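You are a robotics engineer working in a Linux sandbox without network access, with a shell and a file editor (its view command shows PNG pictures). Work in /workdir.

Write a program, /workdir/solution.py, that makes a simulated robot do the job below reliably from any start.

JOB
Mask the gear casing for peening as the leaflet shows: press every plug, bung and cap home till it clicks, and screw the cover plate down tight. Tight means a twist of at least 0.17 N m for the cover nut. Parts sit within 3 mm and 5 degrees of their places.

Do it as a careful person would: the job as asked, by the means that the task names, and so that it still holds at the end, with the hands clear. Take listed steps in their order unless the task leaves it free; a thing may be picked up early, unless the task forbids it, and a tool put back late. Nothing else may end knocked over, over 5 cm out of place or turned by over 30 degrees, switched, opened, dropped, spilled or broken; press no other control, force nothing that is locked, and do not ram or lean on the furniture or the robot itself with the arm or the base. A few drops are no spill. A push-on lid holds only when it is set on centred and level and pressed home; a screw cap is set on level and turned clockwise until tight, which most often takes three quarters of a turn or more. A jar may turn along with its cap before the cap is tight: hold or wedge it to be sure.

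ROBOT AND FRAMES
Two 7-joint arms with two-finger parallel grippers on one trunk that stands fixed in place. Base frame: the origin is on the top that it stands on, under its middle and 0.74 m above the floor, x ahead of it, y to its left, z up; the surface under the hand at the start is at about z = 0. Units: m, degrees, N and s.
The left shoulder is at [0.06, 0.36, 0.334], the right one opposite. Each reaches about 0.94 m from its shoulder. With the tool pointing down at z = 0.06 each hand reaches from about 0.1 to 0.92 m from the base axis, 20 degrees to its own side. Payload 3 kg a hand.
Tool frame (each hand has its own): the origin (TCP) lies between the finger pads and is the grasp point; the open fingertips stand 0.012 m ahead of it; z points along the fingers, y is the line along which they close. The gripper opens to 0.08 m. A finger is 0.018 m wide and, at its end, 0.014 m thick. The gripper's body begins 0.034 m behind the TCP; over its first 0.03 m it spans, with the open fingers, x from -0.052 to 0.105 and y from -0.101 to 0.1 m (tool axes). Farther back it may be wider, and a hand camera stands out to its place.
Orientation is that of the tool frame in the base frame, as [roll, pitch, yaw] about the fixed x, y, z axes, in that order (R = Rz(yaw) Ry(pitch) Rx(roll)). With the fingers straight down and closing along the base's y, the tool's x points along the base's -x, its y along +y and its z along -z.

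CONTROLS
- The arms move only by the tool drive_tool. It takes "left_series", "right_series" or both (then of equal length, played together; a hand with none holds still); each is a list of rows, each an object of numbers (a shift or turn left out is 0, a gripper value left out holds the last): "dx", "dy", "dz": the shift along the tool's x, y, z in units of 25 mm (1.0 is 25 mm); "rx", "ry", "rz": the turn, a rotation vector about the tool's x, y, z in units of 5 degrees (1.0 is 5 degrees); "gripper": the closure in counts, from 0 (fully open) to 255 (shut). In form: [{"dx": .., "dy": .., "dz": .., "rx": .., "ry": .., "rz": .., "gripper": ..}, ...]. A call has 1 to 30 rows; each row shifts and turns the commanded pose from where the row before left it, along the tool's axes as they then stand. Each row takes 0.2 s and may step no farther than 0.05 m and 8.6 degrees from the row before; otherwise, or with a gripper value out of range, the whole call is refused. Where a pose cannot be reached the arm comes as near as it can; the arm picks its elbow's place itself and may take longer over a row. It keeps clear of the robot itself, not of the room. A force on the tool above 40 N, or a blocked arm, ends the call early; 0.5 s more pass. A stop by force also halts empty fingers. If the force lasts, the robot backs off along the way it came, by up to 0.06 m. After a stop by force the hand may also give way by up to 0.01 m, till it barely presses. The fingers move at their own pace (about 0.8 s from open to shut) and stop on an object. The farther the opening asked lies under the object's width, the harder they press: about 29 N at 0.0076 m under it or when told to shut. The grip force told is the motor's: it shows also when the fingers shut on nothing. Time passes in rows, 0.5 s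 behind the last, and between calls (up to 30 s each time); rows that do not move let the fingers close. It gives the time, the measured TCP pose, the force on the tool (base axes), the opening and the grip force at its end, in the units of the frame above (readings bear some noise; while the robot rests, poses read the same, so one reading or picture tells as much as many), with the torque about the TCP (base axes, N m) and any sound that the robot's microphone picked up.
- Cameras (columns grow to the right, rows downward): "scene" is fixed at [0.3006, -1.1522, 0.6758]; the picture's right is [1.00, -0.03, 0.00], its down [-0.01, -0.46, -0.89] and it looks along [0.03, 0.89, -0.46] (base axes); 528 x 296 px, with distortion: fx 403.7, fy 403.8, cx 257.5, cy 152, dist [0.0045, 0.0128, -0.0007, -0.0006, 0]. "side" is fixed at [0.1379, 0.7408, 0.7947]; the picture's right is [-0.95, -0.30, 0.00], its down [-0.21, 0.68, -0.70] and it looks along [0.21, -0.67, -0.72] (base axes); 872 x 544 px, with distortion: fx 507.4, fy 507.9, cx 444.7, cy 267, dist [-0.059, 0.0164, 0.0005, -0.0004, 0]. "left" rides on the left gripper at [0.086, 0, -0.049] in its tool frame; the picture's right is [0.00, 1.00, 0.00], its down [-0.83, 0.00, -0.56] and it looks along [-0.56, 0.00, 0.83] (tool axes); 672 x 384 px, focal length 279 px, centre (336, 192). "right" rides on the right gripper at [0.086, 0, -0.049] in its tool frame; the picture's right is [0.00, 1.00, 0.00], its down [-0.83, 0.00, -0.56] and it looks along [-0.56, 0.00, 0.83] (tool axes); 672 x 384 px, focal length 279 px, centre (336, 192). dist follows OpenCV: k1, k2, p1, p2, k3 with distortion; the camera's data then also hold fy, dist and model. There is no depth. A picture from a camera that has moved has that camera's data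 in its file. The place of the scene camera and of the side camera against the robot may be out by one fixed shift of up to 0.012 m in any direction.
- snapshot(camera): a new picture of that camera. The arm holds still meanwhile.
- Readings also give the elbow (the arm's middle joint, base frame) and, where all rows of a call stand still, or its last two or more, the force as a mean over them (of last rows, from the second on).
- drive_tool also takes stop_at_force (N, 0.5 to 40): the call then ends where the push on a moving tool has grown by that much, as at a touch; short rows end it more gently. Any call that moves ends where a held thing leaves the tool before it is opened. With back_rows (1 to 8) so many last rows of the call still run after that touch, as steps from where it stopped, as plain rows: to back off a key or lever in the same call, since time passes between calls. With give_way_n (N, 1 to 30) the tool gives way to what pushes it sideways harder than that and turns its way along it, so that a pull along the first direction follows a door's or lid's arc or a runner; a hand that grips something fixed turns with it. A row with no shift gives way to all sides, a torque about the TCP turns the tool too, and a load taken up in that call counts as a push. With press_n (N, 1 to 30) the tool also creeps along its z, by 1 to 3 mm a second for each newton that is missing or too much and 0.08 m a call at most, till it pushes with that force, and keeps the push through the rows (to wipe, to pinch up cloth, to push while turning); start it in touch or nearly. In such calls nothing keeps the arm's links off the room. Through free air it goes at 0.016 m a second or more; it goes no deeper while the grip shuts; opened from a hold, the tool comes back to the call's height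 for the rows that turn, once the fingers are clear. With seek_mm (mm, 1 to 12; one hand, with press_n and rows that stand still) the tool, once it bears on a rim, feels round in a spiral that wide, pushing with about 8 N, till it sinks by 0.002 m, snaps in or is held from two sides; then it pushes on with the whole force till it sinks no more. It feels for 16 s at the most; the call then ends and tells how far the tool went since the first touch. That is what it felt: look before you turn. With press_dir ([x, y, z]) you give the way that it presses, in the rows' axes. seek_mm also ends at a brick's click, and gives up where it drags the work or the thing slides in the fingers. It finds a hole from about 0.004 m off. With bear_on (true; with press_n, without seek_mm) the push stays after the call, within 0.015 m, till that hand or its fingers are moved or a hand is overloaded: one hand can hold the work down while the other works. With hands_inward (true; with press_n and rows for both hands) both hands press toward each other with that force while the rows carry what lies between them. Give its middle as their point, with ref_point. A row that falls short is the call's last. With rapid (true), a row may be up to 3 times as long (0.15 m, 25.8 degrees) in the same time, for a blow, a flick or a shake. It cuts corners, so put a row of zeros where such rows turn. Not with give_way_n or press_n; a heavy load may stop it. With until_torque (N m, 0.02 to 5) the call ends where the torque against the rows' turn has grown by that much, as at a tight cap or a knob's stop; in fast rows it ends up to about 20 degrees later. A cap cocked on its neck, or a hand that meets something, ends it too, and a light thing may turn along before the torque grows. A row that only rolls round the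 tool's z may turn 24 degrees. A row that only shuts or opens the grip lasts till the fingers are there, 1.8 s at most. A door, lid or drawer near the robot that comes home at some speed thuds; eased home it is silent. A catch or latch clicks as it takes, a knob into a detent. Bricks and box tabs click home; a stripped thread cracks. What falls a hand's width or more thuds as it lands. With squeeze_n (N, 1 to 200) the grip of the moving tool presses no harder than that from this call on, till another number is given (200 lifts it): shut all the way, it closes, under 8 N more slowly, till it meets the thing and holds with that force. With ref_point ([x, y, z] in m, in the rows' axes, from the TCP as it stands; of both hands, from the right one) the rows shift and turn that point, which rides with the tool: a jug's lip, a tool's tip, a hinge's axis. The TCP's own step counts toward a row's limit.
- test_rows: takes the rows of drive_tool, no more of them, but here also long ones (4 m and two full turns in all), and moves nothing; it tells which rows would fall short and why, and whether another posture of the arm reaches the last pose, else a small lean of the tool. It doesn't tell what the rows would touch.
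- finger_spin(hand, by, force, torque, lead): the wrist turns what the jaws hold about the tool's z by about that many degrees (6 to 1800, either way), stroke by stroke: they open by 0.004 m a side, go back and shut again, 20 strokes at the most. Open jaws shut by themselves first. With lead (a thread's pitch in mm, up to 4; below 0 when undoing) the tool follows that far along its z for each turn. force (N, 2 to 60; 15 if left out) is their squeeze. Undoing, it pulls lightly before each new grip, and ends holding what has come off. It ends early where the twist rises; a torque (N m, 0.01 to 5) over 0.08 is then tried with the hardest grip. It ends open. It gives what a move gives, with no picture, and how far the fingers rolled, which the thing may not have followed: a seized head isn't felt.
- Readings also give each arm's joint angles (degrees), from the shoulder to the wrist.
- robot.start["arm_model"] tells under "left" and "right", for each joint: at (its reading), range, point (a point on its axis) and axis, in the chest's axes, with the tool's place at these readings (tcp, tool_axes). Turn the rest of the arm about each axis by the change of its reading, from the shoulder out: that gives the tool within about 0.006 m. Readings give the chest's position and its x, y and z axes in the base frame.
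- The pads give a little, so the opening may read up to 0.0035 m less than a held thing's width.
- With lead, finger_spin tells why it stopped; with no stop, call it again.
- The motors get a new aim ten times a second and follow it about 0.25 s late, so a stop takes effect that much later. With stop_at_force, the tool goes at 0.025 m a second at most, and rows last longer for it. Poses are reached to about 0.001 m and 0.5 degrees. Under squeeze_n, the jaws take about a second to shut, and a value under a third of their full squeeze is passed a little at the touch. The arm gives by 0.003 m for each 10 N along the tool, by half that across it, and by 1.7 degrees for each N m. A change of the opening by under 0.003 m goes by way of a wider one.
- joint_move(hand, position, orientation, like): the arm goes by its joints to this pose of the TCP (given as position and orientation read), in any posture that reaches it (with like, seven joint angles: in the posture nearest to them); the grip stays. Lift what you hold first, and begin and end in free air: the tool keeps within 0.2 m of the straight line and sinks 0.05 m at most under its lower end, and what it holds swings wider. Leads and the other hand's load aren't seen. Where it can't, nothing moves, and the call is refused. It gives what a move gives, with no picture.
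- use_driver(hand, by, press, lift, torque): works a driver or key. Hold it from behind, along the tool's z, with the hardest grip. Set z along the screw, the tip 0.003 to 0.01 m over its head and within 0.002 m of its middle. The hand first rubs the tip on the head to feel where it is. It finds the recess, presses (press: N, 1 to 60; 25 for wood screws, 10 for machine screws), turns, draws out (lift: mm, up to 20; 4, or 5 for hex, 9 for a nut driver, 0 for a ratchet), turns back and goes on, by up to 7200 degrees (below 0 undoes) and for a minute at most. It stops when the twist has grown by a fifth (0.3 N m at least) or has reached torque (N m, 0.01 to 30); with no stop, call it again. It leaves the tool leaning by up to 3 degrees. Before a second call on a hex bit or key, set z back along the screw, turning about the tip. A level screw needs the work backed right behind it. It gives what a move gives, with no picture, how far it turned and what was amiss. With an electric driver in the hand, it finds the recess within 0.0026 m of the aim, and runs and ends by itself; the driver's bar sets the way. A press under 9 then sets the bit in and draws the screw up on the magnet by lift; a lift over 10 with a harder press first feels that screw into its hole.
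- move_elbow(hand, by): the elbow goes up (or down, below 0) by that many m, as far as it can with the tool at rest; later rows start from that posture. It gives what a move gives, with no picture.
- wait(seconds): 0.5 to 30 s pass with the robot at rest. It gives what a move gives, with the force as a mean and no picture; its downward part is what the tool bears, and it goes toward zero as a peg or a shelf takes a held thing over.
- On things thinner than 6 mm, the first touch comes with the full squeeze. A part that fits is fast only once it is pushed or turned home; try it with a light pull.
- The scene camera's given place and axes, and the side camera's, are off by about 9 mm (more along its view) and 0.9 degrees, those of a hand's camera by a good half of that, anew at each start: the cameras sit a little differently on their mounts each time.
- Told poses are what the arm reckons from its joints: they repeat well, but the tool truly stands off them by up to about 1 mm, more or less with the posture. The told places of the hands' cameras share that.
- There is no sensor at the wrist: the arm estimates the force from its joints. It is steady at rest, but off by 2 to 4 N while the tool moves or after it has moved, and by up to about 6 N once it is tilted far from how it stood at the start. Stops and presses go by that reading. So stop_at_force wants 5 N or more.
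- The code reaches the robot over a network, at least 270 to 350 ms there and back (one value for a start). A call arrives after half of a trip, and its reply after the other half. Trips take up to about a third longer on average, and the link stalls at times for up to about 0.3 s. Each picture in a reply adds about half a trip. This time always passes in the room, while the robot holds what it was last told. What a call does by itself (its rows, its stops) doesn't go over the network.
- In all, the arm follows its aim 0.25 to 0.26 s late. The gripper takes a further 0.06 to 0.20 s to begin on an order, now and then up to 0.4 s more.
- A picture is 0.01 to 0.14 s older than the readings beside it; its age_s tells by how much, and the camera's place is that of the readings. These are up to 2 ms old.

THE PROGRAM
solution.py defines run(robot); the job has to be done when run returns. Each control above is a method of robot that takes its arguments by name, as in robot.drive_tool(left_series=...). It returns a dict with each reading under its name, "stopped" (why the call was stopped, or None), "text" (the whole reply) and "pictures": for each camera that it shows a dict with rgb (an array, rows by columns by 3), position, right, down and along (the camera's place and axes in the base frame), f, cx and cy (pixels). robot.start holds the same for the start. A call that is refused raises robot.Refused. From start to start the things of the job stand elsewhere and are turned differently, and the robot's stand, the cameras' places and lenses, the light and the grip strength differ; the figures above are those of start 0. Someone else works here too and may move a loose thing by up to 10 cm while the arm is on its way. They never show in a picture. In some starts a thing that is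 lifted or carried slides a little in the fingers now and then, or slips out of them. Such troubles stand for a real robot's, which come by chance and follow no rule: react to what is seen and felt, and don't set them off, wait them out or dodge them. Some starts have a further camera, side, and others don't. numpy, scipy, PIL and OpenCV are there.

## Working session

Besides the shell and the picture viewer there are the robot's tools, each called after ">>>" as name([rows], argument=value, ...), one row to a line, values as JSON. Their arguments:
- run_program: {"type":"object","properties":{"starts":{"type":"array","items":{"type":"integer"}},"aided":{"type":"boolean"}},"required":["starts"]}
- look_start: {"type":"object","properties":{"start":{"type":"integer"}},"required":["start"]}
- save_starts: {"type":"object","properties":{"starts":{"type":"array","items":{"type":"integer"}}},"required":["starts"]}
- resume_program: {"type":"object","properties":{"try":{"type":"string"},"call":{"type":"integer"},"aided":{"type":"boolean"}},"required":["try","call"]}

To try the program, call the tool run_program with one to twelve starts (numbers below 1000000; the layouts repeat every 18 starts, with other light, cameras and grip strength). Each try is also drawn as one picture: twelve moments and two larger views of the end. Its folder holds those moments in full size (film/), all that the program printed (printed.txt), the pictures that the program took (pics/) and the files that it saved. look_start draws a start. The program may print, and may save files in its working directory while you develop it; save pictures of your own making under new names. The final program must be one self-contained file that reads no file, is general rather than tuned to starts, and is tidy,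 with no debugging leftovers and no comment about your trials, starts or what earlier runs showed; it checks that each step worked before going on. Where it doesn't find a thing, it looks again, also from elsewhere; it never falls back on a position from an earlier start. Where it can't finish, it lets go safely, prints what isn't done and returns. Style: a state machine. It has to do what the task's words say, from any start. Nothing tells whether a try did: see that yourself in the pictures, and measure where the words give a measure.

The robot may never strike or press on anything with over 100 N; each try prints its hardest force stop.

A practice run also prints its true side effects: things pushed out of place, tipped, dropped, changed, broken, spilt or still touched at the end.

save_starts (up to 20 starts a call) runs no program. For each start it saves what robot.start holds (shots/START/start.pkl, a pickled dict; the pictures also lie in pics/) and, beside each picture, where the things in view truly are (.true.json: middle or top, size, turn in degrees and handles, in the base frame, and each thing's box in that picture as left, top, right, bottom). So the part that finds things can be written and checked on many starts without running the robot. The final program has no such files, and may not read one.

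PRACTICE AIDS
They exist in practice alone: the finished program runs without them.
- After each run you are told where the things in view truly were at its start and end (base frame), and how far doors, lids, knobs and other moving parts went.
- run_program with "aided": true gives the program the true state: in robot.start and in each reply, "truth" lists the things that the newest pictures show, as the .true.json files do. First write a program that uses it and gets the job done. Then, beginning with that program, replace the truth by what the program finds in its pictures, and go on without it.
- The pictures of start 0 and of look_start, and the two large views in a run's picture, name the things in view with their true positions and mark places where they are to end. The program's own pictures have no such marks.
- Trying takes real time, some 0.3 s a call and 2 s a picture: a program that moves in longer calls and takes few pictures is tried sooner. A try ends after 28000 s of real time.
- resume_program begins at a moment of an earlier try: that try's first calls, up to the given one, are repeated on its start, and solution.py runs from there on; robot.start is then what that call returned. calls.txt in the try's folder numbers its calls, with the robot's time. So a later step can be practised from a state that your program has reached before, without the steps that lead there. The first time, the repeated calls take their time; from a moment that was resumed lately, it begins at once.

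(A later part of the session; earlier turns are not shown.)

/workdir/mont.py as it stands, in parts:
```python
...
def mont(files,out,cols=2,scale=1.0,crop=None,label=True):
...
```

>>> run_program(starts=[300,301,302,303,304,305,309,310,313,315], aided=false)

```text
start 300: the program ran to its end; ended at 1156 s after 480 calls; force stops 0; side effects: none; picture: runs/034_start300/film.png
truly, at the start (base frame, m): cover plate middle [0.257, -0.244, 0.009], turned -2.0 degrees; small plug middle [0.217, 0.337, 0.017], turned -34.0 degrees; small plug middle [0.413, 0.074, 0.017], turned 34.0 degrees; small plug middle [0.331, 0.218, 0.017], turned 106.0 degrees; small plug middle [0.346, 0.311, 0.029], turned -144.0 degrees; small plug middle [0.325, 0.43, 0.008], turned 40.0 degrees; small plug middle [0.396, 0.402, 0.029], turned -106.0 degrees; wide plug middle [0.234, 0.405, 0.017], turned 109.0 degrees; wide plug middle [0.181, 0.015, 0.027], turned 83.0 degrees; large bung middle [0.441, -0.099, 0.017], turned -96.0 degrees; small bung middle [0.421, -0.26, 0.021], turned -158.0 degrees; stud cap middle [0.136, -0.264, 0.011], turned -129.0 degrees; stud cap middle [0.182, -0.183, 0.007], turned -85.0 degrees; stud cap middle [0.505, -0.229, 0.011], turned 51.0 degrees; stud cap middle [0.512, -0.333, 0.011], turned 175.0 degrees; cover nut middle [0.34, -0.378, 0.012], turned -106.0 degrees
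truly, at the end (base frame, m): cover plate middle [0.289, -0.074, 0.067], turned 90.0 degrees; small plug middle [0.362, 0.146, 0.069], turned -34.0 degrees; small plug middle [0.218, 0.146, 0.069], turned 34.0 degrees; small plug middle [0.216, 0.04, 0.069], turned 91.0 degrees; small plug middle [0.363, -0.108, 0.069], turned 127.0 degrees; small plug middle [0.364, 0.04, 0.069], turned -19.0 degrees; small plug middle [0.217, -0.108, 0.069], turned -136.0 degrees; wide plug middle [0.313, 0.146, 0.069], turned 169.0 degrees; wide plug middle [0.267, 0.146, 0.069], turned 83.0 degrees; large bung middle [0.29, 0.086, 0.069], turned -81.0 degrees; small bung middle [0.29, 0.006, 0.069], turned 172.0 degrees; stud cap middle [0.36, 0.093, 0.067], turned 158.0 degrees; stud cap middle [0.22, -0.018, 0.067], turned -157.0 degrees; stud cap middle [0.36, -0.018, 0.067], turned 79.0 degrees; stud cap middle [0.22, 0.093, 0.067], turned -140.0 degrees; cover nut middle [0.256, -0.074, 0.079], turned 124.0 degrees
The casing is masked.

start 301: the program ran to its end; ended at 1468 s after 605 calls; force stops 0; side effects: none; picture: runs/034_start301/film.png
truly, at the start (base frame, m): cover plate middle [0.161, 0.126, 0.005], turned 177.0 degrees; small plug middle [0.514, 0.335, 0.017], turned -27.0 degrees; small plug middle [0.234, 0.406, 0.017], turned -82.0 degrees; small plug middle [0.485, 0.287, 0.017], turned -82.0 degrees; small plug middle [0.312, 0.586, 0.017], turned 117.0 degrees; small plug middle [0.506, 0.475, 0.017], turned 38.0 degrees; small plug middle [0.27, 0.498, 0.017], turned 124.0 degrees; wide plug middle [0.202, 0.276, 0.017], turned -61.0 degrees; wide plug middle [0.4, 0.356, 0.017], turned 28.0 degrees; large bung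 middle [0.498, 0.105, 0.017], turned 165.0 degrees; small bung middle [0.149, -0.066, 0.017], turned 49.0 degrees; stud cap middle [0.58, 0.0, 0.011], turned -45.0 degrees; stud cap middle [0.509, -0.233, 0.007], turned 93.0 degrees; stud cap middle [0.507, 0.015, 0.011], turned 102.0 degrees; stud cap middle [0.344, -0.13, 0.015], turned -29.0 degrees; cover nut middle [0.393, -0.328, 0.008], turned 70.0 degrees
truly, at the end (base frame, m): cover plate middle [0.341, 0.076, 0.067], turned 90.0 degrees; small plug middle [0.268, 0.296, 0.069], turned 46.0 degrees; small plug middle [0.413, 0.042, 0.069], turned -21.0 degrees; small plug middle [0.414, 0.19, 0.069], turned -142.0 degrees; small plug middle [0.266, 0.19, 0.069], turned 42.0 degrees; small plug middle [0.412, 0.296, 0.069], turned 23.0 degrees; small plug middle [0.267, 0.042, 0.069], turned 96.0 degrees; wide plug middle [0.317, 0.296, 0.069], turned -76.0 degrees; wide plug middle [0.363, 0.296, 0.069], turned 13.0 degrees; large bung middle [0.34, 0.236, 0.069], turned 150.0 degrees; small bung middle [0.34, 0.156, 0.069], turned 64.0 degrees; stud cap middle [0.27, 0.132, 0.067], turned -44.0 degrees; stud cap middle [0.41, 0.132, 0.067], turned -152.0 degrees; stud cap middle [0.41, 0.243, 0.067], turned 102.0 degrees; stud cap middle [0.27, 0.243, 0.067], turned -59.0 degrees; cover nut middle [0.306, 0.076, 0.079], turned 50.0 degrees
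The cover plate doesn't lie as planned.
Halted in carry: stopped (left hand): the held thing left the tool; the commanded pose is now the measured one
The small plug has left the fingers.
The casing is masked.

start 302: the program ran to its end; ended at 1162 s after 486 calls; force stops 0; side effects: none; picture: runs/034_start302/film.png
truly, at the start (base frame, m): cover plate middle [0.35, -0.093, 0.009], turned -94.0 degrees; small plug middle [0.448, 0.297, 0.027], turned -146.0 degrees; small plug middle [0.354, 0.345, 0.017], turned -40.0 degrees; small plug middle [0.237, 0.147, 0.027], turned -173.0 degrees; small plug middle [0.396, 0.328, 0.027], turned -90.0 degrees; small plug middle [0.201, 0.404, 0.017], turned 127.0 degrees; small plug middle [0.209, 0.228, 0.008], turned 71.0 degrees; wide plug middle [0.26, 0.433, 0.029], turned 71.0 degrees; wide plug middle [0.464, 0.529, 0.017], turned 43.0 degrees; large bung middle [0.478, 0.141, 0.017], turned 172.0 degrees; small bung middle [0.535, -0.158, 0.017], turned -40.0 degrees; stud cap middle [0.206, 0.08, 0.011], turned -36.0 degrees; stud cap middle [0.213, -0.259, 0.011], turned 157.0 degrees; stud cap middle [0.103, -0.034, 0.011], turned -103.0 degrees; stud cap middle [0.163, 0.036, 0.011], turned 160.0 degrees; cover nut middle [0.349, -0.303, 0.008], turned -141.0 degrees
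truly, at the end (base frame, m): cover plate middle [0.339, 0.077, 0.067], turned -90.0 degrees; small plug middle [0.266, 0.19, 0.069], turned 170.0 degrees; small plug middle [0.268, 0.296, 0.069], turned -85.0 degrees; small plug middle [0.413, 0.042, 0.069], turned -174.0 degrees; small plug middle [0.414, 0.19, 0.069], turned -150.0 degrees; small plug middle [0.412, 0.296, 0.069], turned 82.0 degrees; small plug middle [0.267, 0.042, 0.069], turned -124.0 degrees; wide plug middle [0.363, 0.296, 0.069], turned 56.0 degrees; wide plug middle [0.317, 0.296, 0.069], turned -2.0 degrees; large bung middle [0.34, 0.236, 0.069], turned -174.0 degrees; small bung middle [0.34, 0.156, 0.069], turned -55.0 degrees; stud cap middle [0.27, 0.132, 0.067], turned -32.0 degrees; stud cap middle [0.41, 0.132, 0.067], turned 171.0 degrees; stud cap middle [0.41, 0.243, 0.067], turned -95.0 degrees; stud cap middle [0.27, 0.243, 0.067], turned 115.0 degrees; cover nut middle [0.306, 0.076, 0.079], turned 151.0 degrees
The casing is masked.

start 303: the program ran to its end; ended at 1148 s after 477 calls; force stops 0; side effects: none; picture: runs/034_start303/film.png
truly, at the start (base frame, m): cover plate middle [0.292, -0.215, 0.009], turned 0.0 degrees; small plug middle [0.473, 0.33, 0.017], turned 79.0 degrees; small plug middle [0.218, 0.169, 0.017], turned 99.0 degrees; small plug middle [0.259, 0.293, 0.017], turned 75.0 degrees; small plug middle [0.272, 0.486, 0.017], turned -139.0 degrees; small plug middle [0.262, 0.416, 0.017], turned -68.0 degrees; small plug middle [0.206, 0.214, 0.017], turned 94.0 degrees; wide plug middle [0.363, 0.483, 0.017], turned -60.0 degrees; wide plug middle [0.485, 0.087, 0.017], turned -131.0 degrees; large bung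 middle [0.497, 0.005, 0.017], turned -96.0 degrees; small bung middle [0.277, -0.315, 0.021], turned -134.0 degrees; stud cap middle [0.354, -0.224, 0.015], turned -107.0 degrees; stud cap middle [0.272, -0.121, 0.007], turned 169.0 degrees; stud cap middle [0.165, -0.208, 0.011], turned -150.0 degrees; stud cap middle [0.529, -0.361, 0.011], turned 91.0 degrees; cover nut middle [0.603, -0.23, 0.008], turned -174.0 degrees
truly, at the end (base frame, m): cover plate middle [0.339, -0.023, 0.067], turned 90.0 degrees; small plug middle [0.413, -0.058, 0.069], turned 49.0 degrees; small plug middle [0.414, 0.09, 0.069], turned 24.0 degrees; small plug middle [0.412, 0.196, 0.069], turned 0.0 degrees; small plug middle [0.267, -0.058, 0.069], turned 86.0 degrees; small plug middle [0.266, 0.09, 0.069], turned -143.0 degrees; small plug middle [0.268, 0.196, 0.069], turned 95.0 degrees; wide plug middle [0.363, 0.196, 0.069], turned -90.0 degrees; wide plug middle [0.317, 0.196, 0.069], turned -130.0 degrees; large bung middle [0.34, 0.136, 0.069], turned -125.0 degrees; small bung middle [0.34, 0.056, 0.069], turned -149.0 degrees; stud cap middle [0.27, 0.032, 0.067], turned -31.0 degrees; stud cap middle [0.27, 0.143, 0.067], turned 115.0 degrees; stud cap middle [0.41, 0.032, 0.067], turned -22.0 degrees; stud cap middle [0.41, 0.143, 0.067], turned 120.0 degrees; cover nut middle [0.374, -0.024, 0.079], turned 171.0 degrees
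The casing is masked.

start 304: the program ran to its end; ended at 1132 s after 491 calls; force stops 0; side effects: none; picture: runs/034_start304/film.png
truly, at the start (base frame, m): cover plate middle [0.292, -0.165, 0.009], turned 0.0 degrees; small plug middle [0.222, 0.291, 0.017], turned -170.0 degrees; small plug middle [0.217, 0.435, 0.017], turned 98.0 degrees; small plug middle [0.473, 0.261, 0.017], turned -146.0 degrees; small plug middle [0.238, 0.33, 0.017], turned -24.0 degrees; small plug middle [0.21, 0.169, 0.008], turned 92.0 degrees; small plug middle [0.314, 0.304, 0.017], turned 43.0 degrees; wide plug middle [0.398, 0.313, 0.017], turned 81.0 degrees; wide plug middle [0.241, 0.406, 0.011], turned 90.0 degrees; large bung middle [0.432, -0.138, 0.021], turned -90.0 degrees; small bung middle [0.397, -0.294, 0.021], turned -54.0 degrees; stud cap middle [0.172, 0.12, 0.011], turned -52.0 degrees; stud cap middle [0.507, 0.003, 0.011], turned 46.0 degrees; stud cap middle [0.183, 0.01, 0.011], turned -70.0 degrees; stud cap middle [0.511, -0.106, 0.007], turned 88.0 degrees; cover nut middle [0.35, -0.168, 0.012], turned 98.0 degrees
truly, at the end (base frame, m): cover plate middle [0.339, 0.026, 0.067], turned 90.0 degrees; small plug middle [0.266, 0.14, 0.069], turned 130.0 degrees; small plug middle [0.267, -0.008, 0.069], turned -67.0 degrees; small plug middle [0.414, 0.14, 0.069], turned -130.0 degrees; small plug middle [0.412, 0.246, 0.069], turned -54.0 degrees; small plug middle [0.413, -0.008, 0.069], turned 67.0 degrees; small plug middle [0.268, 0.246, 0.069], turned -2.0 degrees; wide plug middle [0.317, 0.246, 0.069], turned 51.0 degrees; wide plug middle [0.363, 0.246, 0.069], turned 101.0 degrees; large bung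 middle [0.34, 0.186, 0.069], turned -135.0 degrees; small bung middle [0.34, 0.106, 0.069], turned -54.0 degrees; stud cap middle [0.27, 0.082, 0.067], turned -83.0 degrees; stud cap middle [0.41, 0.082, 0.067], turned 32.0 degrees; stud cap middle [0.41, 0.193, 0.067], turned -100.0 degrees; stud cap middle [0.27, 0.193, 0.067], turned 163.0 degrees; cover nut middle [0.374, 0.026, 0.079], turned 80.0 degrees
The cover nut doesn't lie as planned.
The casing is masked.

start 305: the program ran to its end; ended at 1328 s after 556 calls; force stops 0; side effects: none; picture: runs/034_start305/film.png
truly, at the start (base frame, m): cover plate middle [0.505, -0.529, 0.005], turned -59.0 degrees; small plug middle [0.212, 0.006, 0.008], turned -102.0 degrees; small plug middle [0.506, 0.006, 0.017], turned 4.0 degrees; small plug middle [0.319, 0.368, 0.017], turned -21.0 degrees; small plug middle [0.481, 0.218, 0.017], turned -156.0 degrees; small plug middle [0.24, 0.206, 0.017], turned -179.0 degrees; small plug middle [0.23, 0.239, 0.017], turned -64.0 degrees; wide plug middle [0.358, 0.163, 0.017], turned -151.0 degrees; wide plug middle [0.332, 0.328, 0.029], turned 88.0 degrees; large bung middle [0.274, -0.343, 0.021], turned -66.0 degrees; small bung middle [0.57, -0.356, 0.017], turned 146.0 degrees; stud cap middle [0.212, -0.493, 0.011], turned 119.0 degrees; stud cap middle [0.483, -0.158, 0.011], turned 71.0 degrees; stud cap middle [0.147, -0.201, 0.011], turned -78.0 degrees; stud cap middle [0.33, -0.281, 0.015], turned -4.0 degrees; cover nut middle [0.306, -0.215, 0.008], turned 103.0 degrees
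truly, at the end (base frame, m): cover plate middle [0.339, -0.124, 0.067], turned -90.0 degrees; small plug middle [0.267, -0.158, 0.069], turned -108.0 degrees; small plug middle [0.412, 0.096, 0.069], turned 6.0 degrees; small plug middle [0.266, -0.01, 0.069], turned -142.0 degrees; small plug middle [0.414, -0.01, 0.069], turned -126.0 degrees; small plug middle [0.268, 0.096, 0.069], turned 151.0 degrees; small plug middle [0.413, -0.158, 0.069], turned -94.0 degrees; wide plug middle [0.317, 0.096, 0.069], turned 164.0 degrees; wide plug middle [0.363, 0.096, 0.069], turned 28.0 degrees; large bung middle [0.34, 0.036, 0.069], turned -100.0 degrees; small bung middle [0.34, -0.044, 0.069], turned 101.0 degrees; stud cap middle [0.27, 0.043, 0.067], turned -138.0 degrees; stud cap middle [0.41, 0.043, 0.067], turned 40.0 degrees; stud cap middle [0.27, -0.068, 0.067], turned -61.0 degrees; stud cap middle [0.41, -0.068, 0.067], turned 55.0 degrees; cover nut middle [0.306, -0.124, 0.079], turned 91.0 degrees
The cover nut doesn't lie as planned.
Halted in carry: stopped (right hand): the held thing left the tool; the commanded pose is now the measured one
The small plug has left the fingers.
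The casing is masked.

start 309: the program ran to its end; ended at 1155 s after 480 calls; force stops 2, the hardest at 40 N; side effects: none; picture: runs/034_start309/film.png
truly, at the start (base frame, m): cover plate middle [0.242, -0.143, 0.009], turned 131.0 degrees; small plug middle [0.187, 0.179, 0.027], turned 84.0 degrees; small plug middle [0.203, 0.464, 0.017], turned -131.0 degrees; small plug middle [0.157, 0.1, 0.017], turned 15.0 degrees; small plug middle [0.464, 0.39, 0.017], turned 135.0 degrees; small plug middle [0.411, 0.429, 0.017], turned -11.0 degrees; small plug middle [0.222, 0.297, 0.017], turned 57.0 degrees; wide plug middle [0.334, 0.348, 0.029], turned 141.0 degrees; wide plug middle [0.403, 0.479, 0.017], turned -179.0 degrees; large bung middle [0.335, -0.369, 0.017], turned 160.0 degrees; small bung middle [0.326, -0.189, 0.021], turned -89.0 degrees; stud cap middle [0.433, 0.122, 0.011], turned -176.0 degrees; stud cap middle [0.465, -0.166, 0.011], turned 44.0 degrees; stud cap middle [0.081, -0.043, 0.011], turned 116.0 degrees; stud cap middle [0.333, -0.096, 0.015], turned 25.0 degrees; cover nut middle [0.575, -0.256, 0.008], turned 7.0 degrees
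truly, at the end (base frame, m): cover plate middle [0.289, 0.027, 0.067], turned 90.0 degrees; small plug middle [0.362, 0.246, 0.069], turned 84.0 degrees; small plug middle [0.218, 0.246, 0.069], turned 124.0 degrees; small plug middle [0.364, 0.14, 0.069], turned 0.0 degrees; small plug middle [0.363, -0.008, 0.069], turned 45.0 degrees; small plug middle [0.217, -0.008, 0.069], turned -41.0 degrees; small plug middle [0.216, 0.14, 0.069], turned 12.0 degrees; wide plug middle [0.267, 0.246, 0.069], turned 97.0 degrees; wide plug middle [0.313, 0.246, 0.069], turned 136.0 degrees; large bung middle [0.29, 0.186, 0.069], turned 175.0 degrees; small bung middle [0.29, 0.106, 0.069], turned -104.0 degrees; stud cap middle [0.36, 0.193, 0.067], turned 155.0 degrees; stud cap middle [0.22, 0.193, 0.067], turned 42.0 degrees; stud cap middle [0.22, 0.082, 0.067], turned 70.0 degrees; stud cap middle [0.36, 0.082, 0.067], turned 70.0 degrees; cover nut middle [0.324, 0.026, 0.079], turned 7.0 degrees
The casing is masked.

start 310: the program ran to its end; ended at 1126 s after 463 calls; force stops 0; side effects: none; picture: runs/034_start310/film.png
truly, at the start (base frame, m): cover plate middle [0.296, -0.302, 0.005], turned 96.0 degrees; small plug middle [0.343, 0.586, 0.008], turned 179.0 degrees; small plug middle [0.33, 0.423, 0.029], turned -68.0 degrees; small plug middle [0.286, 0.637, 0.017], turned 59.0 degrees; small plug middle [0.438, 0.562, 0.017], turned 146.0 degrees; small plug middle [0.431, 0.243, 0.017], turned -10.0 degrees; small plug middle [0.376, 0.428, 0.017], turned 138.0 degrees; wide plug middle [0.154, 0.486, 0.017], turned 108.0 degrees; wide plug middle [0.471, 0.457, 0.017], turned -112.0 degrees; large bung middle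 [0.378, -0.094, 0.021], turned -168.0 degrees; small bung middle [0.165, 0.049, 0.017], turned 48.0 degrees; stud cap middle [0.442, 0.088, 0.011], turned -94.0 degrees; stud cap middle [0.141, -0.156, 0.011], turned 164.0 degrees; stud cap middle [0.201, -0.162, 0.015], turned 156.0 degrees; stud cap middle [0.288, 0.042, 0.011], turned 157.0 degrees; cover nut middle [0.47, -0.067, 0.008], turned -18.0 degrees
truly, at the end (base frame, m): cover plate middle [0.29, 0.126, 0.067], turned 90.0 degrees; small plug middle [0.363, 0.092, 0.069], turned -130.0 degrees; small plug middle [0.364, 0.24, 0.069], turned -113.0 degrees; small plug middle [0.218, 0.346, 0.069], turned 44.0 degrees; small plug middle [0.217, 0.092, 0.069], turned 30.0 degrees; small plug middle [0.216, 0.24, 0.069], turned 5.0 degrees; small plug middle [0.362, 0.346, 0.069], turned 108.0 degrees; wide plug middle [0.267, 0.346, 0.069], turned 4.0 degrees; wide plug middle [0.313, 0.346, 0.069], turned 143.0 degrees; large bung middle [0.29, 0.286, 0.069], turned -153.0 degrees; small bung middle [0.29, 0.206, 0.069], turned -42.0 degrees; stud cap middle [0.22, 0.182, 0.067], turned -109.0 degrees; stud cap middle [0.36, 0.293, 0.067], turned -180.0 degrees; stud cap middle [0.36, 0.182, 0.067], turned 158.0 degrees; stud cap middle [0.22, 0.293, 0.069], turned -175.0 degrees; cover nut middle [0.256, 0.126, 0.079], turned -61.0 degrees
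The casing is masked.

start 313: the program ran to its end; ended at 1200 s after 496 calls; force stops 0; side effects: none; picture: runs/034_start313/film.png
truly, at the start (base frame, m): cover plate middle [0.304, -0.246, 0.009], turned -105.0 degrees; small plug middle [0.316, 0.481, 0.017], turned -165.0 degrees; small plug middle [0.201, 0.199, 0.008], turned 93.0 degrees; small plug middle [0.512, 0.08, 0.017], turned -152.0 degrees; small plug middle [0.487, 0.22, 0.017], turned -155.0 degrees; small plug middle [0.338, 0.347, 0.02], turned -143.0 degrees; small plug middle [0.246, 0.278, 0.017], turned -66.0 degrees; wide plug middle [0.428, 0.293, 0.029], turned -150.0 degrees; wide plug middle [0.499, 0.29, 0.017], turned 149.0 degrees; large bung middle [0.497, -0.014, 0.017], turned -88.0 degrees; small bung middle [0.554, -0.289, 0.017], turned -137.0 degrees; stud cap middle [0.532, -0.221, 0.011], turned -16.0 degrees; stud cap middle [0.144, -0.118, 0.011], turned 67.0 degrees; stud cap middle [0.258, -0.31, 0.015], turned -171.0 degrees; stud cap middle [0.443, -0.319, 0.015], turned -70.0 degrees; cover nut middle [0.171, -0.032, 0.008], turned -124.0 degrees
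truly, at the end (base frame, m): cover plate middle [0.339, -0.023, 0.067], turned -90.0 degrees; small plug middle [0.413, -0.058, 0.069], turned 120.0 degrees; small plug middle [0.266, 0.09, 0.069], turned -161.0 degrees; small plug middle [0.414, 0.09, 0.069], turned -151.0 degrees; small plug middle [0.268, 0.196, 0.069], turned -140.0 degrees; small plug middle [0.267, -0.058, 0.069], turned -48.0 degrees; small plug middle [0.412, 0.196, 0.069], turned -141.0 degrees; wide plug middle [0.317, 0.196, 0.069], turned -180.0 degrees; wide plug middle [0.363, 0.196, 0.069], turned 149.0 degrees; large bung middle [0.34, 0.136, 0.069], turned -119.0 degrees; small bung middle [0.34, 0.056, 0.069], turned -106.0 degrees; stud cap middle [0.27, 0.032, 0.067], turned 89.0 degrees; stud cap middle [0.41, 0.143, 0.067], turned 97.0 degrees; stud cap middle [0.41, 0.032, 0.067], turned -108.0 degrees; stud cap middle [0.27, 0.143, 0.067], turned -23.0 degrees; cover nut middle [0.306, -0.024, 0.079], turned 131.0 degrees
The cover nut doesn't lie as planned.
The casing is masked.

start 315: the program ran to its end; ended at 1443 s after 571 calls; force stops 0; side effects: none; picture: runs/034_start315/film.png
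truly, at the start (base frame, m): cover plate middle [0.298, -0.1, 0.009], turned 6.0 degrees; small plug middle [0.413, 0.36, 0.017], turned -35.0 degrees; small plug middle [0.235, 0.233, 0.027], turned -113.0 degrees; small plug middle [0.213, 0.296, 0.017], turned -140.0 degrees; small plug middle [0.45, 0.545, 0.017], turned 37.0 degrees; small plug middle [0.484, 0.412, 0.017], turned 29.0 degrees; small plug middle [0.508, 0.109, 0.017], turned 62.0 degrees; wide plug middle [0.383, 0.569, 0.017], turned 119.0 degrees; wide plug middle [0.255, 0.487, 0.017], turned 13.0 degrees; large bung middle [0.401, -0.334, 0.017], turned 11.0 degrees; small bung middle [0.33, -0.2, 0.021], turned -94.0 degrees; stud cap middle [0.171, -0.191, 0.011], turned 60.0 degrees; stud cap middle [0.17, -0.131, 0.011], turned 67.0 degrees; stud cap middle [0.389, -0.196, 0.015], turned -95.0 degrees; stud cap middle [0.593, -0.131, 0.011], turned -11.0 degrees; cover nut middle [0.181, 0.069, 0.008], turned -149.0 degrees
truly, at the end (base frame, m): cover plate middle [0.339, 0.077, 0.067], turned 90.0 degrees; small plug middle [0.414, 0.19, 0.069], turned -80.0 degrees; small plug middle [0.413, 0.042, 0.069], turned -114.0 degrees; small plug middle [0.266, 0.19, 0.069], turned 144.0 degrees; small plug middle [0.267, 0.042, 0.069], turned -22.0 degrees; small plug middle [0.412, 0.296, 0.069], turned 29.0 degrees; small plug middle [0.268, 0.296, 0.069], turned -118.0 degrees; wide plug middle [0.317, 0.296, 0.069], turned 59.0 degrees; wide plug middle [0.363, 0.296, 0.069], turned 14.0 degrees; large bung middle [0.34, 0.236, 0.069], turned -3.0 degrees; small bung middle [0.34, 0.156, 0.069], turned -80.0 degrees; stud cap middle [0.41, 0.132, 0.067], turned 120.0 degrees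; stud cap middle [0.41, 0.243, 0.067], turned 106.0 degrees; stud cap middle [0.27, 0.243, 0.067], turned -124.0 degrees; stud cap middle [0.27, 0.132, 0.067], turned 149.0 degrees; cover nut middle [0.374, 0.076, 0.079], turned 162.0 degrees
The cover nut doesn't lie as planned.
Halted in carry: stopped (right hand): the held thing left the tool; the commanded pose is now the measured one
The stud cap has left the fingers.
The casing is masked.
```

```bash
cd /workdir; ls runs | tail -15; ls runs/034_start300 runs/034_start300/pics | tail -40; cat mont.py; cat t51.py
```

```text
031_start231
031_start239
031_start257
032_start257
033_start257
034_start300
034_start301
034_start302
034_start303
034_start304
034_start305
034_start309
034_start310
034_start313
034_start315
426_left.json
426_left.png
433_left.json
433_left.png
437_left.json
437_left.png
448_right.json
448_right.png
455_right.json
455_right.png
458_right.json
458_right.png
465_right.json
465_right.png
471_right.json
471_right.png
474_right.json
474_right.png
481_right.json
481_right.png
487_right.json
487_right.png
490_right.json
490_right.png
497_right.json
497_right.png
503_right.json
503_right.png
507_right.json
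507_right.png
515_left.json
515_left.png
521_left.json
521_left.png
524_left.json
524_left.png
531_left.json
531_left.png
535_left.json
535_left.png
import sys,cv2,numpy as np,os
def mont(files,out,cols=2,scale=1.0,crop=None,label=True):
    ims=[]
    for f in files:
        a=cv2.imread(f) if isinstance(f,str) else f
        if crop: a=a[crop[1]:crop[3],crop[0]:crop[2]]
        if scale!=1: a=cv2.resize(a,None,fx=scale,fy=scale,interpolation=cv2.INTER_CUBIC if scale>1 else cv2.INTER_AREA)
        a=np.ascontiguousarray(a)
        if isinstance(f,str) and label: cv2.putText(a,os.path.basename(f)[:-4],(4,16),0,0.5,(255,0,255),1)
        ims.append(a)
    h=max(a.shape[0] for a in ims);w=max(a.shape[1] for a in ims)
    ims=[cv2.copyMakeBorder(a,0,h-a.shape[0]+2,0,w-a.shape[1]+2,0) for a in ims]
    while len(ims)%cols: ims.append(np.zeros_like(ims[0]))
    cv2.imwrite(out,np.vstack([np.hstack(ims[i:i+cols]) for i in range(0,len(ims),cols)]))
if __name__=='__main__':
    import argparse
    p=argparse.ArgumentParser();p.add_argument('f',nargs='+');p.add_argument('-o',default='v/m.png');p.add_argument('-c',type=int,default=2);p.add_argument('-s',type=float,default=1);p.add_argument('-r',type=int,nargs=4)
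    a=p.parse_args();mont(a.f,a.o,a.c,a.s,a.r)
# both nuts in the last inspect views
from dev import *
import sys
ims=[]
for run in sorted(os.path.basename(d) for d in glob.glob(f'runs/{sys.argv[1]}_start*')):
    rig,V,casing=load(run)
    room=Room(); room.casing=casing; room.ground=np.zeros(FINE_SHAPE,np.float32); stamp(room.ground,casing,CASING_SHAPE); room.floor=cv2.morphologyEx(room.ground, cv2.MORPH_OPEN, np.ones((27, 27), np.uint8))
    idx=[j for j,r in enumerate(V.recs) if r['state']=='inspect'][-2:]
    v=min((V[j] for j in idx),key=lambda v:v.project(room.seat_pose(room.seats[0]).p)[0][1])
    px=v.project(room.seat_pose(room.seats[0]).p)[0]
    a=cv2.resize(cv2.getRectSubPix(bgr(v.rgb),(200,170),(float(np.clip(px[0],100,572)),float(np.clip(px[1],85,299)))),None,fx=1.5,fy=1.5); cv2.putText(a,run,(5,15),0,0.5,(0,255,255)); ims.append(a)
while len(ims)%5: ims.append(ims[0]*0)
cv2.imwrite('v/a.png',np.vstack([np.hstack(ims[i:i+5]) for i in range(0,len(ims),5)]))
```

```bash
cd /workdir; for d in runs/034_start*; do echo $d $(ls $d/pics/*.png | tail -3 | xargs -n1 basename) ; ls $d $d/film | tr '\n' ' '; echo; done | head -40; cat runs/034_start300/pics/535_left.json; cat runs/034_start300/printed.txt | tail -30
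```

```text
runs/034_start300 524_left.png 531_left.png 535_left.png
runs/034_start300: calls.txt film film.png pics printed.txt solution.py  runs/034_start300/film: 00_0s.png 01_37s.png 02_77s.png 03_128s.png 04_186s.png 05_263s.png 06_407s.png 07_565s.png 08_752s.png 09_881s.png 10_1032s.png 11_1156s.png 
runs/034_start301 648_left.png 657_right.png 660_right.png
runs/034_start301: calls.txt film film.png pics printed.txt solution.py  runs/034_start301/film: 00_0s.png 01_37s.png 02_85s.png 03_152s.png 04_233s.png 05_329s.png 06_512s.png 07_710s.png 08_927s.png 09_1086s.png 10_1274s.png 11_1468s.png 
runs/034_start302 528_right.png 536_right.png 539_right.png
runs/034_start302: calls.txt film film.png pics printed.txt solution.py  runs/034_start302/film: 00_0s.png 01_36s.png 02_81s.png 03_134s.png 04_197s.png 05_279s.png 06_350s.png 07_489s.png 08_686s.png 09_851s.png 10_1001s.png 11_1162s.png 
runs/034_start303 520_left.png 528_left.png 531_left.png
runs/034_start303: calls.txt film film.png pics printed.txt solution.py  runs/034_start303/film: 00_0s.png 01_38s.png 02_78s.png 03_132s.png 04_186s.png 05_269s.png 06_373s.png 07_523s.png 08_717s.png 09_864s.png 10_1012s.png 11_1148s.png 
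runs/034_start304 534_left.png 541_left.png 544_left.png
runs/034_start304: calls.txt film film.png pics printed.txt solution.py  runs/034_start304/film: 00_0s.png 01_38s.png 02_86s.png 03_138s.png 04_197s.png 05_284s.png 06_356s.png 07_496s.png 08_683s.png 09_841s.png 10_985s.png 11_1132s.png 
runs/034_start305 601_right.png 608_right.png 611_right.png
runs/034_start305: calls.txt film film.png pics printed.txt solution.py  runs/034_start305/film: 00_0s.png 01_37s.png 02_80s.png 03_144s.png 04_207s.png 05_289s.png 06_461s.png 07_636s.png 08_828s.png 09_968s.png 10_1154s.png 11_1328s.png 
runs/034_start309 520_left.png 530_right.png 533_right.png
runs/034_start309: calls.txt film film.png pics printed.txt solution.py  runs/034_start309/film: 00_0s.png 01_39s.png 02_80s.png 03_138s.png 04_195s.png 05_281s.png 06_398s.png 07_548s.png 08_751s.png 09_880s.png 10_1037s.png 11_1155s.png 
runs/034_start310 512_left.png 515_left.png 518_left.png
runs/034_start310: calls.txt film film.png pics printed.txt solution.py  runs/034_start310/film: 00_0s.png 01_37s.png 02_78s.png 03_130s.png 04_182s.png 05_260s.png 06_361s.png 07_501s.png 08_707s.png 09_843s.png 10_985s.png 11_1126s.png 
runs/034_start313 539_right.png 547_right.png 550_right.png
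runs/034_start313: calls.txt film film.png pics printed.txt solution.py  runs/034_start313/film: 00_0s.png 01_37s.png 02_81s.png 03_135s.png 04_200s.png 05_280s.png 06_391s.png 07_545s.png 08_751s.png 09_881s.png 10_1030s.png 11_1200s.png 
runs/034_start315 615_left.png 624_right.png 627_right.png
runs/034_start315: calls.txt film film.png pics printed.txt solution.py  runs/034_start315/film: 00_0s.png 01_37s.png 02_84s.png 03_160s.png 04_233s.png 05_329s.png 06_463s.png 07_643s.png 08_844s.png 09_1061s.png 10_1242s.png 11_1443s.png 
{"position": [0.2544, -0.0238, 0.2729], "right": [-0.767, 0.6416, 0.0002], "down": [0.6162, 0.7366, 0.2788], "along": [0.1788, 0.2139, -0.9604], "f": 279.0, "cx": 336.0, "cy": 192.0, "age_s": 0.021}The casing is masked.
```

```bash
cd /workdir; python3 - <<'E'
import glob,cv2,os
from mont import mont
fs=[]
for d in sorted(glob.glob('runs/034_start*')):
    p=sorted(glob.glob(d+'/pics/*.png'))[-1]
    a=cv2.imread(p); a=a[20:370,130:540].copy(); cv2.putText(a,d[-3:],(5,18),0,0.6,(0,255,255),2); fs.append(a)
mont(fs,'v/a.png',cols=4)
E
```

```text
(no output)
```

View /workdir/v/a.png

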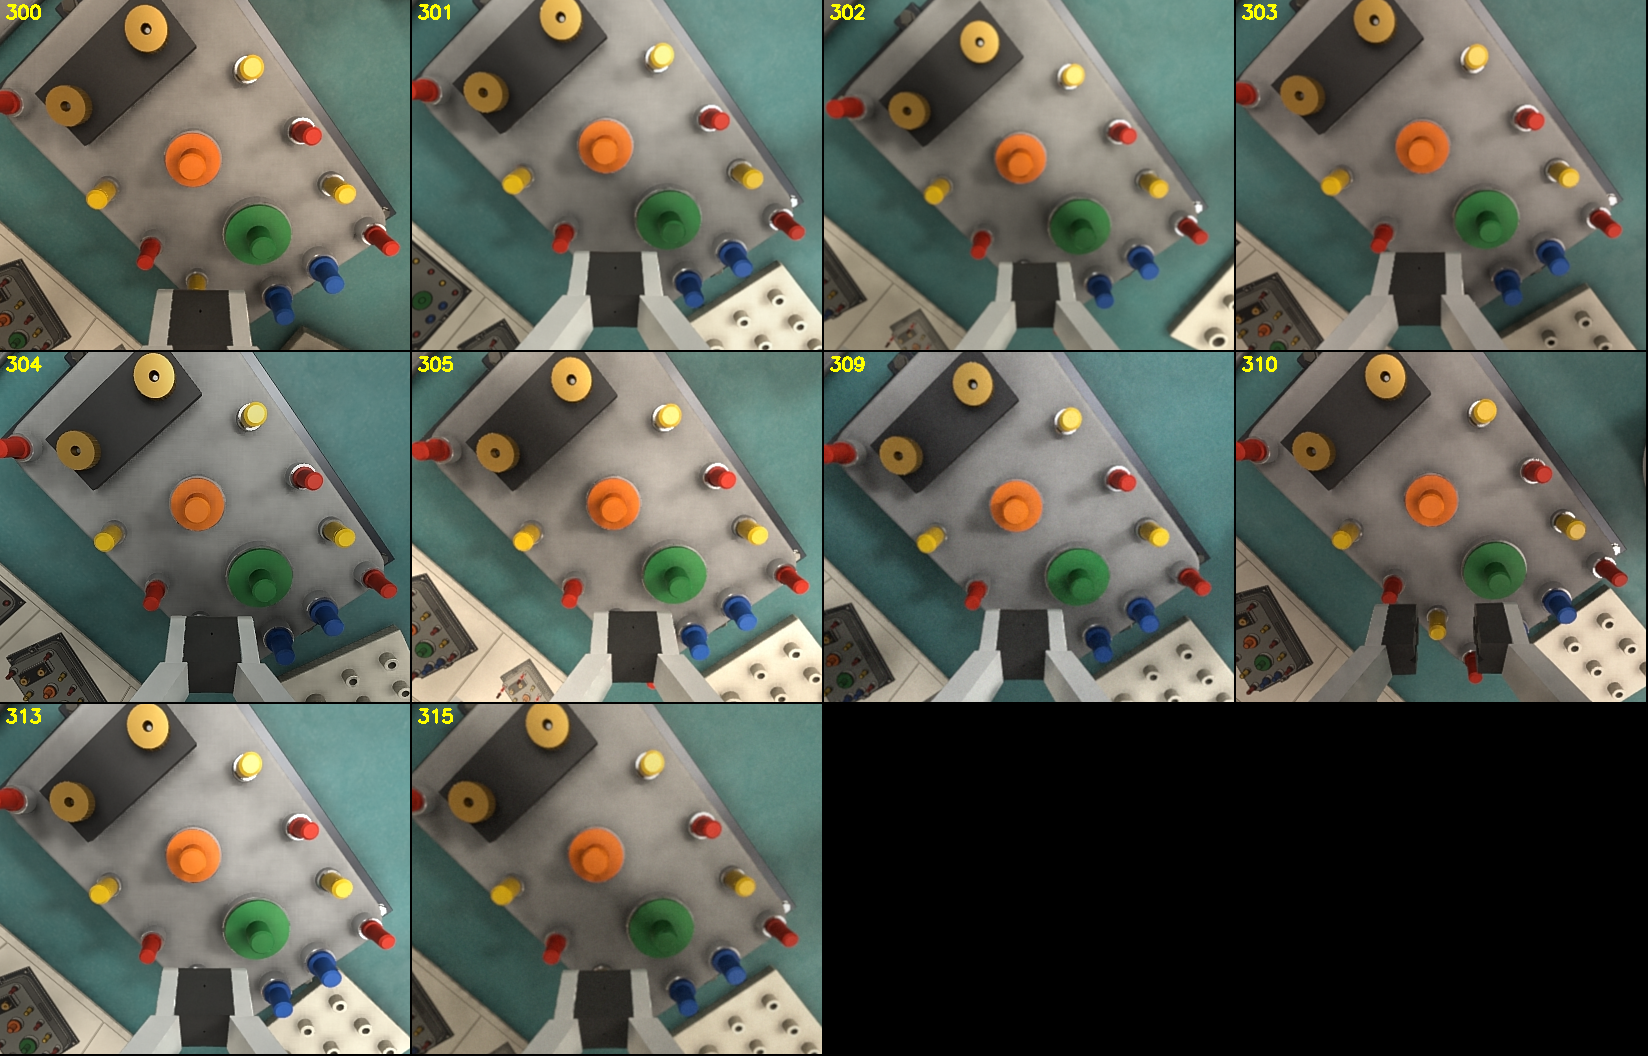

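```bash
cd /workdir; head -3 runs/034_start310/calls.txt | cut -c1-300; tail -32 runs/034_start310/calls.txt | cut -c1-220; grep -n -i "force\|stop" runs/034_start309/calls.txt | grep -v stop_at_force | head -10 | cut -c1-250
```

```text
1 1.3 s drive_tool
2 3.9 s drive_tool
3 7.3 s joint_move
432 1054.8 s drive_tool
433 1056.8 s drive_tool
434 1060.8 s joint_move
435 1062.3 s drive_tool
436 1062.6 s snapshot
437 1067.2 s drive_tool
438 1069.4 s drive_tool
439 1069.7 s snapshot
440 1073.3 s joint_move
441 1074.7 s drive_tool
442 1077.5 s drive_tool
443 1079.2 s drive_tool
444 1087.5 s joint_move
445 1090.3 s joint_move
446 1092.7 s drive_tool
447 1093.0 s snapshot
448 1098.0 s drive_tool
449 1099.4 s drive_tool
450 1101.5 s drive_tool
451 1104.2 s joint_move
452 1105.7 s drive_tool
453 1106.0 s snapshot
454 1110.4 s drive_tool
455 1112.5 s drive_tool
456 1112.8 s snapshot
457 1115.1 s joint_move
458 1116.4 s wait
459 1116.7 s snapshot
460 1119.8 s joint_move
461 1121.1 s wait
462 1121.4 s snapshot
463 1126.3 s joint_move
```

```bash
cd /workdir; grep -n "def \|^class " solution.py | sed -n 1,260p | awk '{printf "%s; ", $0} END {print ""}' | sed 's/  */ /g' | cut -c1-12000
```

```text
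30:def other_hand(hand):; 34:def turn(axis, degrees):; 46:def from_rotvec(vector):; 50:def to_rotvec(rot):; 54:def unit(vector):; 58:def angle_between(a, b):; 62:def wrap(degrees):; 66:def heading(vector):; 70:def across(axis):; 78:def pointing_down(yaw, tilt=0.0):; 84:class Pose:; 88: def place(self, points):; 91: def local(self, points):; 94: def shifted(self, shift):; 97: def then(self, other):; 100: def inverse(self):; 104:def leaned(pose, middle, axis):; 111:def turn_between(a, b):; 116:def flat_pose(x, y, yaw, z=0.0):; 155:class Arm:; 158: def __init__(self, hand, model, chest):; 165: def _frames(self, joints):; 177: def tool(self, joints):; 182: def pieces(self, start, goal):; 194: def balls(self, joints):; 200: def postures(self, pose, step=3.0):; 242:class Kind:; 252: def length(self):; 256: def radius(self):; 260: def handle(self):; 265: def width(self):; 269:def kind_in_mm(name, colour, rings, entry, seated, lying=()):; 302:class Seat:; 311: def outline(self):; 322:def make_seats():; 327:def block(half_x, half_y, top, x=0, y=0):; 333:def post(radius, top, x=0, y=0):; 337:def places_of(kind):; 371:def cell_to_xy(cell):; 375:def within(point, radius):; 382:def grown(mask, pixels):; 388:def mean_near(image, weight, blur):; 395:def without_specks(mask):; 401:def with_glare(mask, glare, least=0.25):; 409:def axes_of(picture):; 413:class Camera:; 416: def __init__(self, hand, picture, tool):; 423: def project(self, tool, points):; 430:class View:; 433: def __init__(self, camera, tool, opening, rgb, robot):; 440: def clear(self):; 447: def _on_robot(self):; 451: def plate_shade(self):; 456: def black(self):; 462: def _segment(self):; 485: def cover(self, colour):; 502: def blind(self, colour, pixels):; 507: def pose(self):; 510: def project(self, points):; 513: def rays(self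, pixels):; 517: def hidden(self, spare):; 531: def hollow(self, point, reach):; 547: def from_above(self, image, z, outside=0.0):; 559: def shows(self, points):; 564: def edges(self, points, ways, reach, shade):; 583:def open_edges(seats):; 589:def contrast_pattern(points, ways, inside=2 * MM, outside=3 * MM):; 595:def search(maps, pattern, yaws, allowed=np.ones(BENCH_SHAPE, bool)):; 615:def shade_map(view, z=HOLE_EDGE_Z, shade=None):; 622:def seeming_casing(view, seats, near, turns=(0,)):; 632:def find_casing(views, seats):; 643:def casing_shift(view, seats, casing):; 654: def misfit(values):; 662:def calibrate(views, seats, casing):; 675: def apply(values):; 681: def misfit(values, seen):; 704:class Sight:; 716: def of(view, pixels, point, bore=None):; 728: def joined(sights):; 731: def only(self, chosen):; 735: def bores(self):; 738: def misses(self, kind, middles, axes):; 744: def doubt(self, kind, middles, axes):; 751:class Part:; 760: def axis(self):; 764: def tilt(self):; 768: def upturned(self):; 772: def skin(self):; 775: def misses(self, view, pixels):; 780:def pose_along(middle, axis):; 784:def box_skin(low, high, spacing):; 792:def skin_of(kind):; 804:def lowest_of(kind, axes):; 811:def misses(kind, middles, axes, eyes, rays):; 829:def fit_round(kind, middles, axes, sight, prior, slack=(8, 6, 4, 3, 2, 1.5, 1.5, 1.5, 1.5)):; 855:def staying(middles, axes, spread):; 860:def collar_proof(nut, sight):; 869:def opening_proof(cap, view):; 879:def squared(held, kind):; 889:def slips_of(pose, tool):; 899:def resting_axes(kind):; 905:def plate_edges(pose, eye):; 914:def fit_plate(views, pose, spread, reaches=(5, 3, 2)):; 921: def moved(change):; 924: def misfit(change, seen):; 943:def settle_plate(views, pose):; 958:def cells_of(points, origin=BENCH[0], shape=FINE_SHAPE):;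 963:def stamp(heights, pose, shape):; 972:def rim_of(outline, count=40):; 979:def find_outline(mat, points, ways, yaws):; 985: def moved(change):; 988: def misfit(change):; 996:def nearest_views(views, point):; 1000:class Room:; 1003: def __init__(self):; 1013: def furnish(self, views):; 1020: def unclaimed():; 1043: def _turned_rack(views, rack):; 1051: def _add_clutter(self, tall, mat):; 1062: def heights(self, without=None):; 1071: def seat_pose(self, seat):; 1076: def part_on(self, seat):; 1080: def fill(self, seat, pose):; 1085: def fill_from_loose(self):; 1097: def clear(self, seat):; 1104: def _usable(self, view, pixels, colour, middle, without=None):; 1118: def sight(self, view, kind, middle, spare, without=None):; 1127: def overlap(self, view, kind, middles, axes, without=None):; 1145: def match(self, views, kind, middles, axes, without=None):; 1150: def _resting(self, kind, middles, axes):; 1155: def prior(moved, leaned):; 1161: def _spots(self, view, colour):; 1184: def _landing(self, view, pixel, heights):; 1193: def _candidate(self, views, view, colour, pixel):; 1211: def _add_sights(self, part, views):; 1229: def _refitted(self, part, sight, slack):; 1234: def detect(self, views):; 1253: def review(self, *views):; 1261: def examine(self, part, views):; 1263: def rating(guess):; 1278: def _review_round(self, part, view):; 1292: def shows_at(self, view, kind, pose):; 1303: def height_of(self, view, part):; 1309: def in_hand(self, view, kind, pose):; 1321: def detect_plate(self, views):; 1344: def _review_plate(plate, view):; 1378:def gaps(balls, radii, others, other_radii):; 1385:def finger_skin(shut, wide):; 1396:def span_of(kind, tool, breadth=PAD_HALF[0] + 2 * MM):; 1403:class Grip:; 1411:def grips_of(kind):; 1424:def pinches_of(part):; 1437:def anchors_of(kind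):; 1444:def spins_of(kind):; 1450:class Stance:; 1459:class Plan:; 1470:class Space:; 1473: def __init__(self, arms, heights):; 1479: def clearance(self, hand, joints, other=PARKED, travelling=True):; 1500: def posture(self, hand, tool, near, exits=None):; 1523: def crowding(self, hand, starts, ends, others):; 1534: def leads_down(self, hand, joints, tool):; 1540: def route(self, hand, start, goal, other):; 1544: def free(a, b):; 1563: def viewpoints(self, point, joints):; 1579:class Planner:; 1582: def __init__(self, space, room, part, joints, failed):; 1594: def play(self, positions, rotations, width):; 1607: def exits(self, tool, outward):; 1616: def stance(self, hand, tool, level, width):; 1631: def stances(self, hands, pose, grip, like=None):; 1649: def to_seat(self, pose, hands=HANDS, like=None):; 1668: def pinch(self, hands, axes):; 1686: def to_free_spot(self, hands=HANDS, like=None):; 1690: def pinch_to(self, targets, hands, like):; 1705: def put_down(self, hand, held, targets):; 1714: def to_screw(self, seat):; 1725: def to_press(self, seat):; 1734: def free_seats(self):; 1739: def free_spots(self):; 1747: def over(self, spot, axis, height):; 1751: def resting_poses(self):; 1762: def tumbling_poses(self):; 1778:class Halted(Exception):; 1782:def closure(opening):; 1787:def step_of(row):; 1793:def rows_between(start, end, speed, opening=None):; 1803:def twist(degrees, lead=0.0):; 1809:class Rig:; 1812: def __init__(self, robot):; 1820: def call(self, control, **arguments):; 1830: def tool(self, hand):; 1834: def opening(self, hand):; 1838: def joints(self):; 1841: def view(self, hand, picture):; 1850: def look(self, hand):; 1853: def drive(self, hand, rows, **options):; 1864: def lag(self, hand):; 1867: def glide(self, hand, pose, opening=None):; 1873: def lower(self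, hand, pose, slow_over, force, opening=None):; 1881: def lift(self, hand, height, opening=None, then=None):; 1891: def travel(self, hand, goal, space):; 1903: def _swing(self, hand, joints, halvings=2):; 1922:class State(Enum):; 1950:class Job:; 1953: def __init__(self, robot):; 1967: def run(self):; 1982: def go(self, hand, posture):; 1988: def view_from(self, hand, posture):; 1993: def views_from(self, hand, poses):; 2002: def wide_views(self, hand, scatter):; 2008: def casing_views(self, hand, yaws):; 2012: def remap(self):; 2015: def planner(self, part):; 2018: def note_failure(self, message, weight=1):; 2023: def come_over(self, stance, height, opening=None):; 2031: def look_over(self, stance, height, opening=None):; 2035: def rise(self, opening=None):; 2048: def shut(self, least, most):; 2054: def holding(self):; 2057: def let_go(self):; 2062: def lost(self):; 2069: def survey(self):; 2088: def search(self):; 2101: def examine(self):; 2109: def inspect(self):; 2122: def choose(self):; 2153: def urgency(self, part):; 2158: def moves_for(self, parts):; 2168: def approach(self):; 2182: def grip(self):; 2200: def carry(self):; 2221: def replan(self):; 2236: def tool_for(self, target):; 2244: def set(self):; 2256: def height_over(self, home):; 2259: def feel_in(self, force):; 2265: def slip_on(self, home):; 2274: def push(self, home, over, force):; 2278: def push_in(self, home):; 2286: def release(self):; 2299: def press(self):; 2316: def lay(self):; 2330: def stroke(self, start, torque):; 2348: def tighten(self):; 2377: def recover(self):; 2385: def finish(self):; 2395:def run(robot):; 
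```

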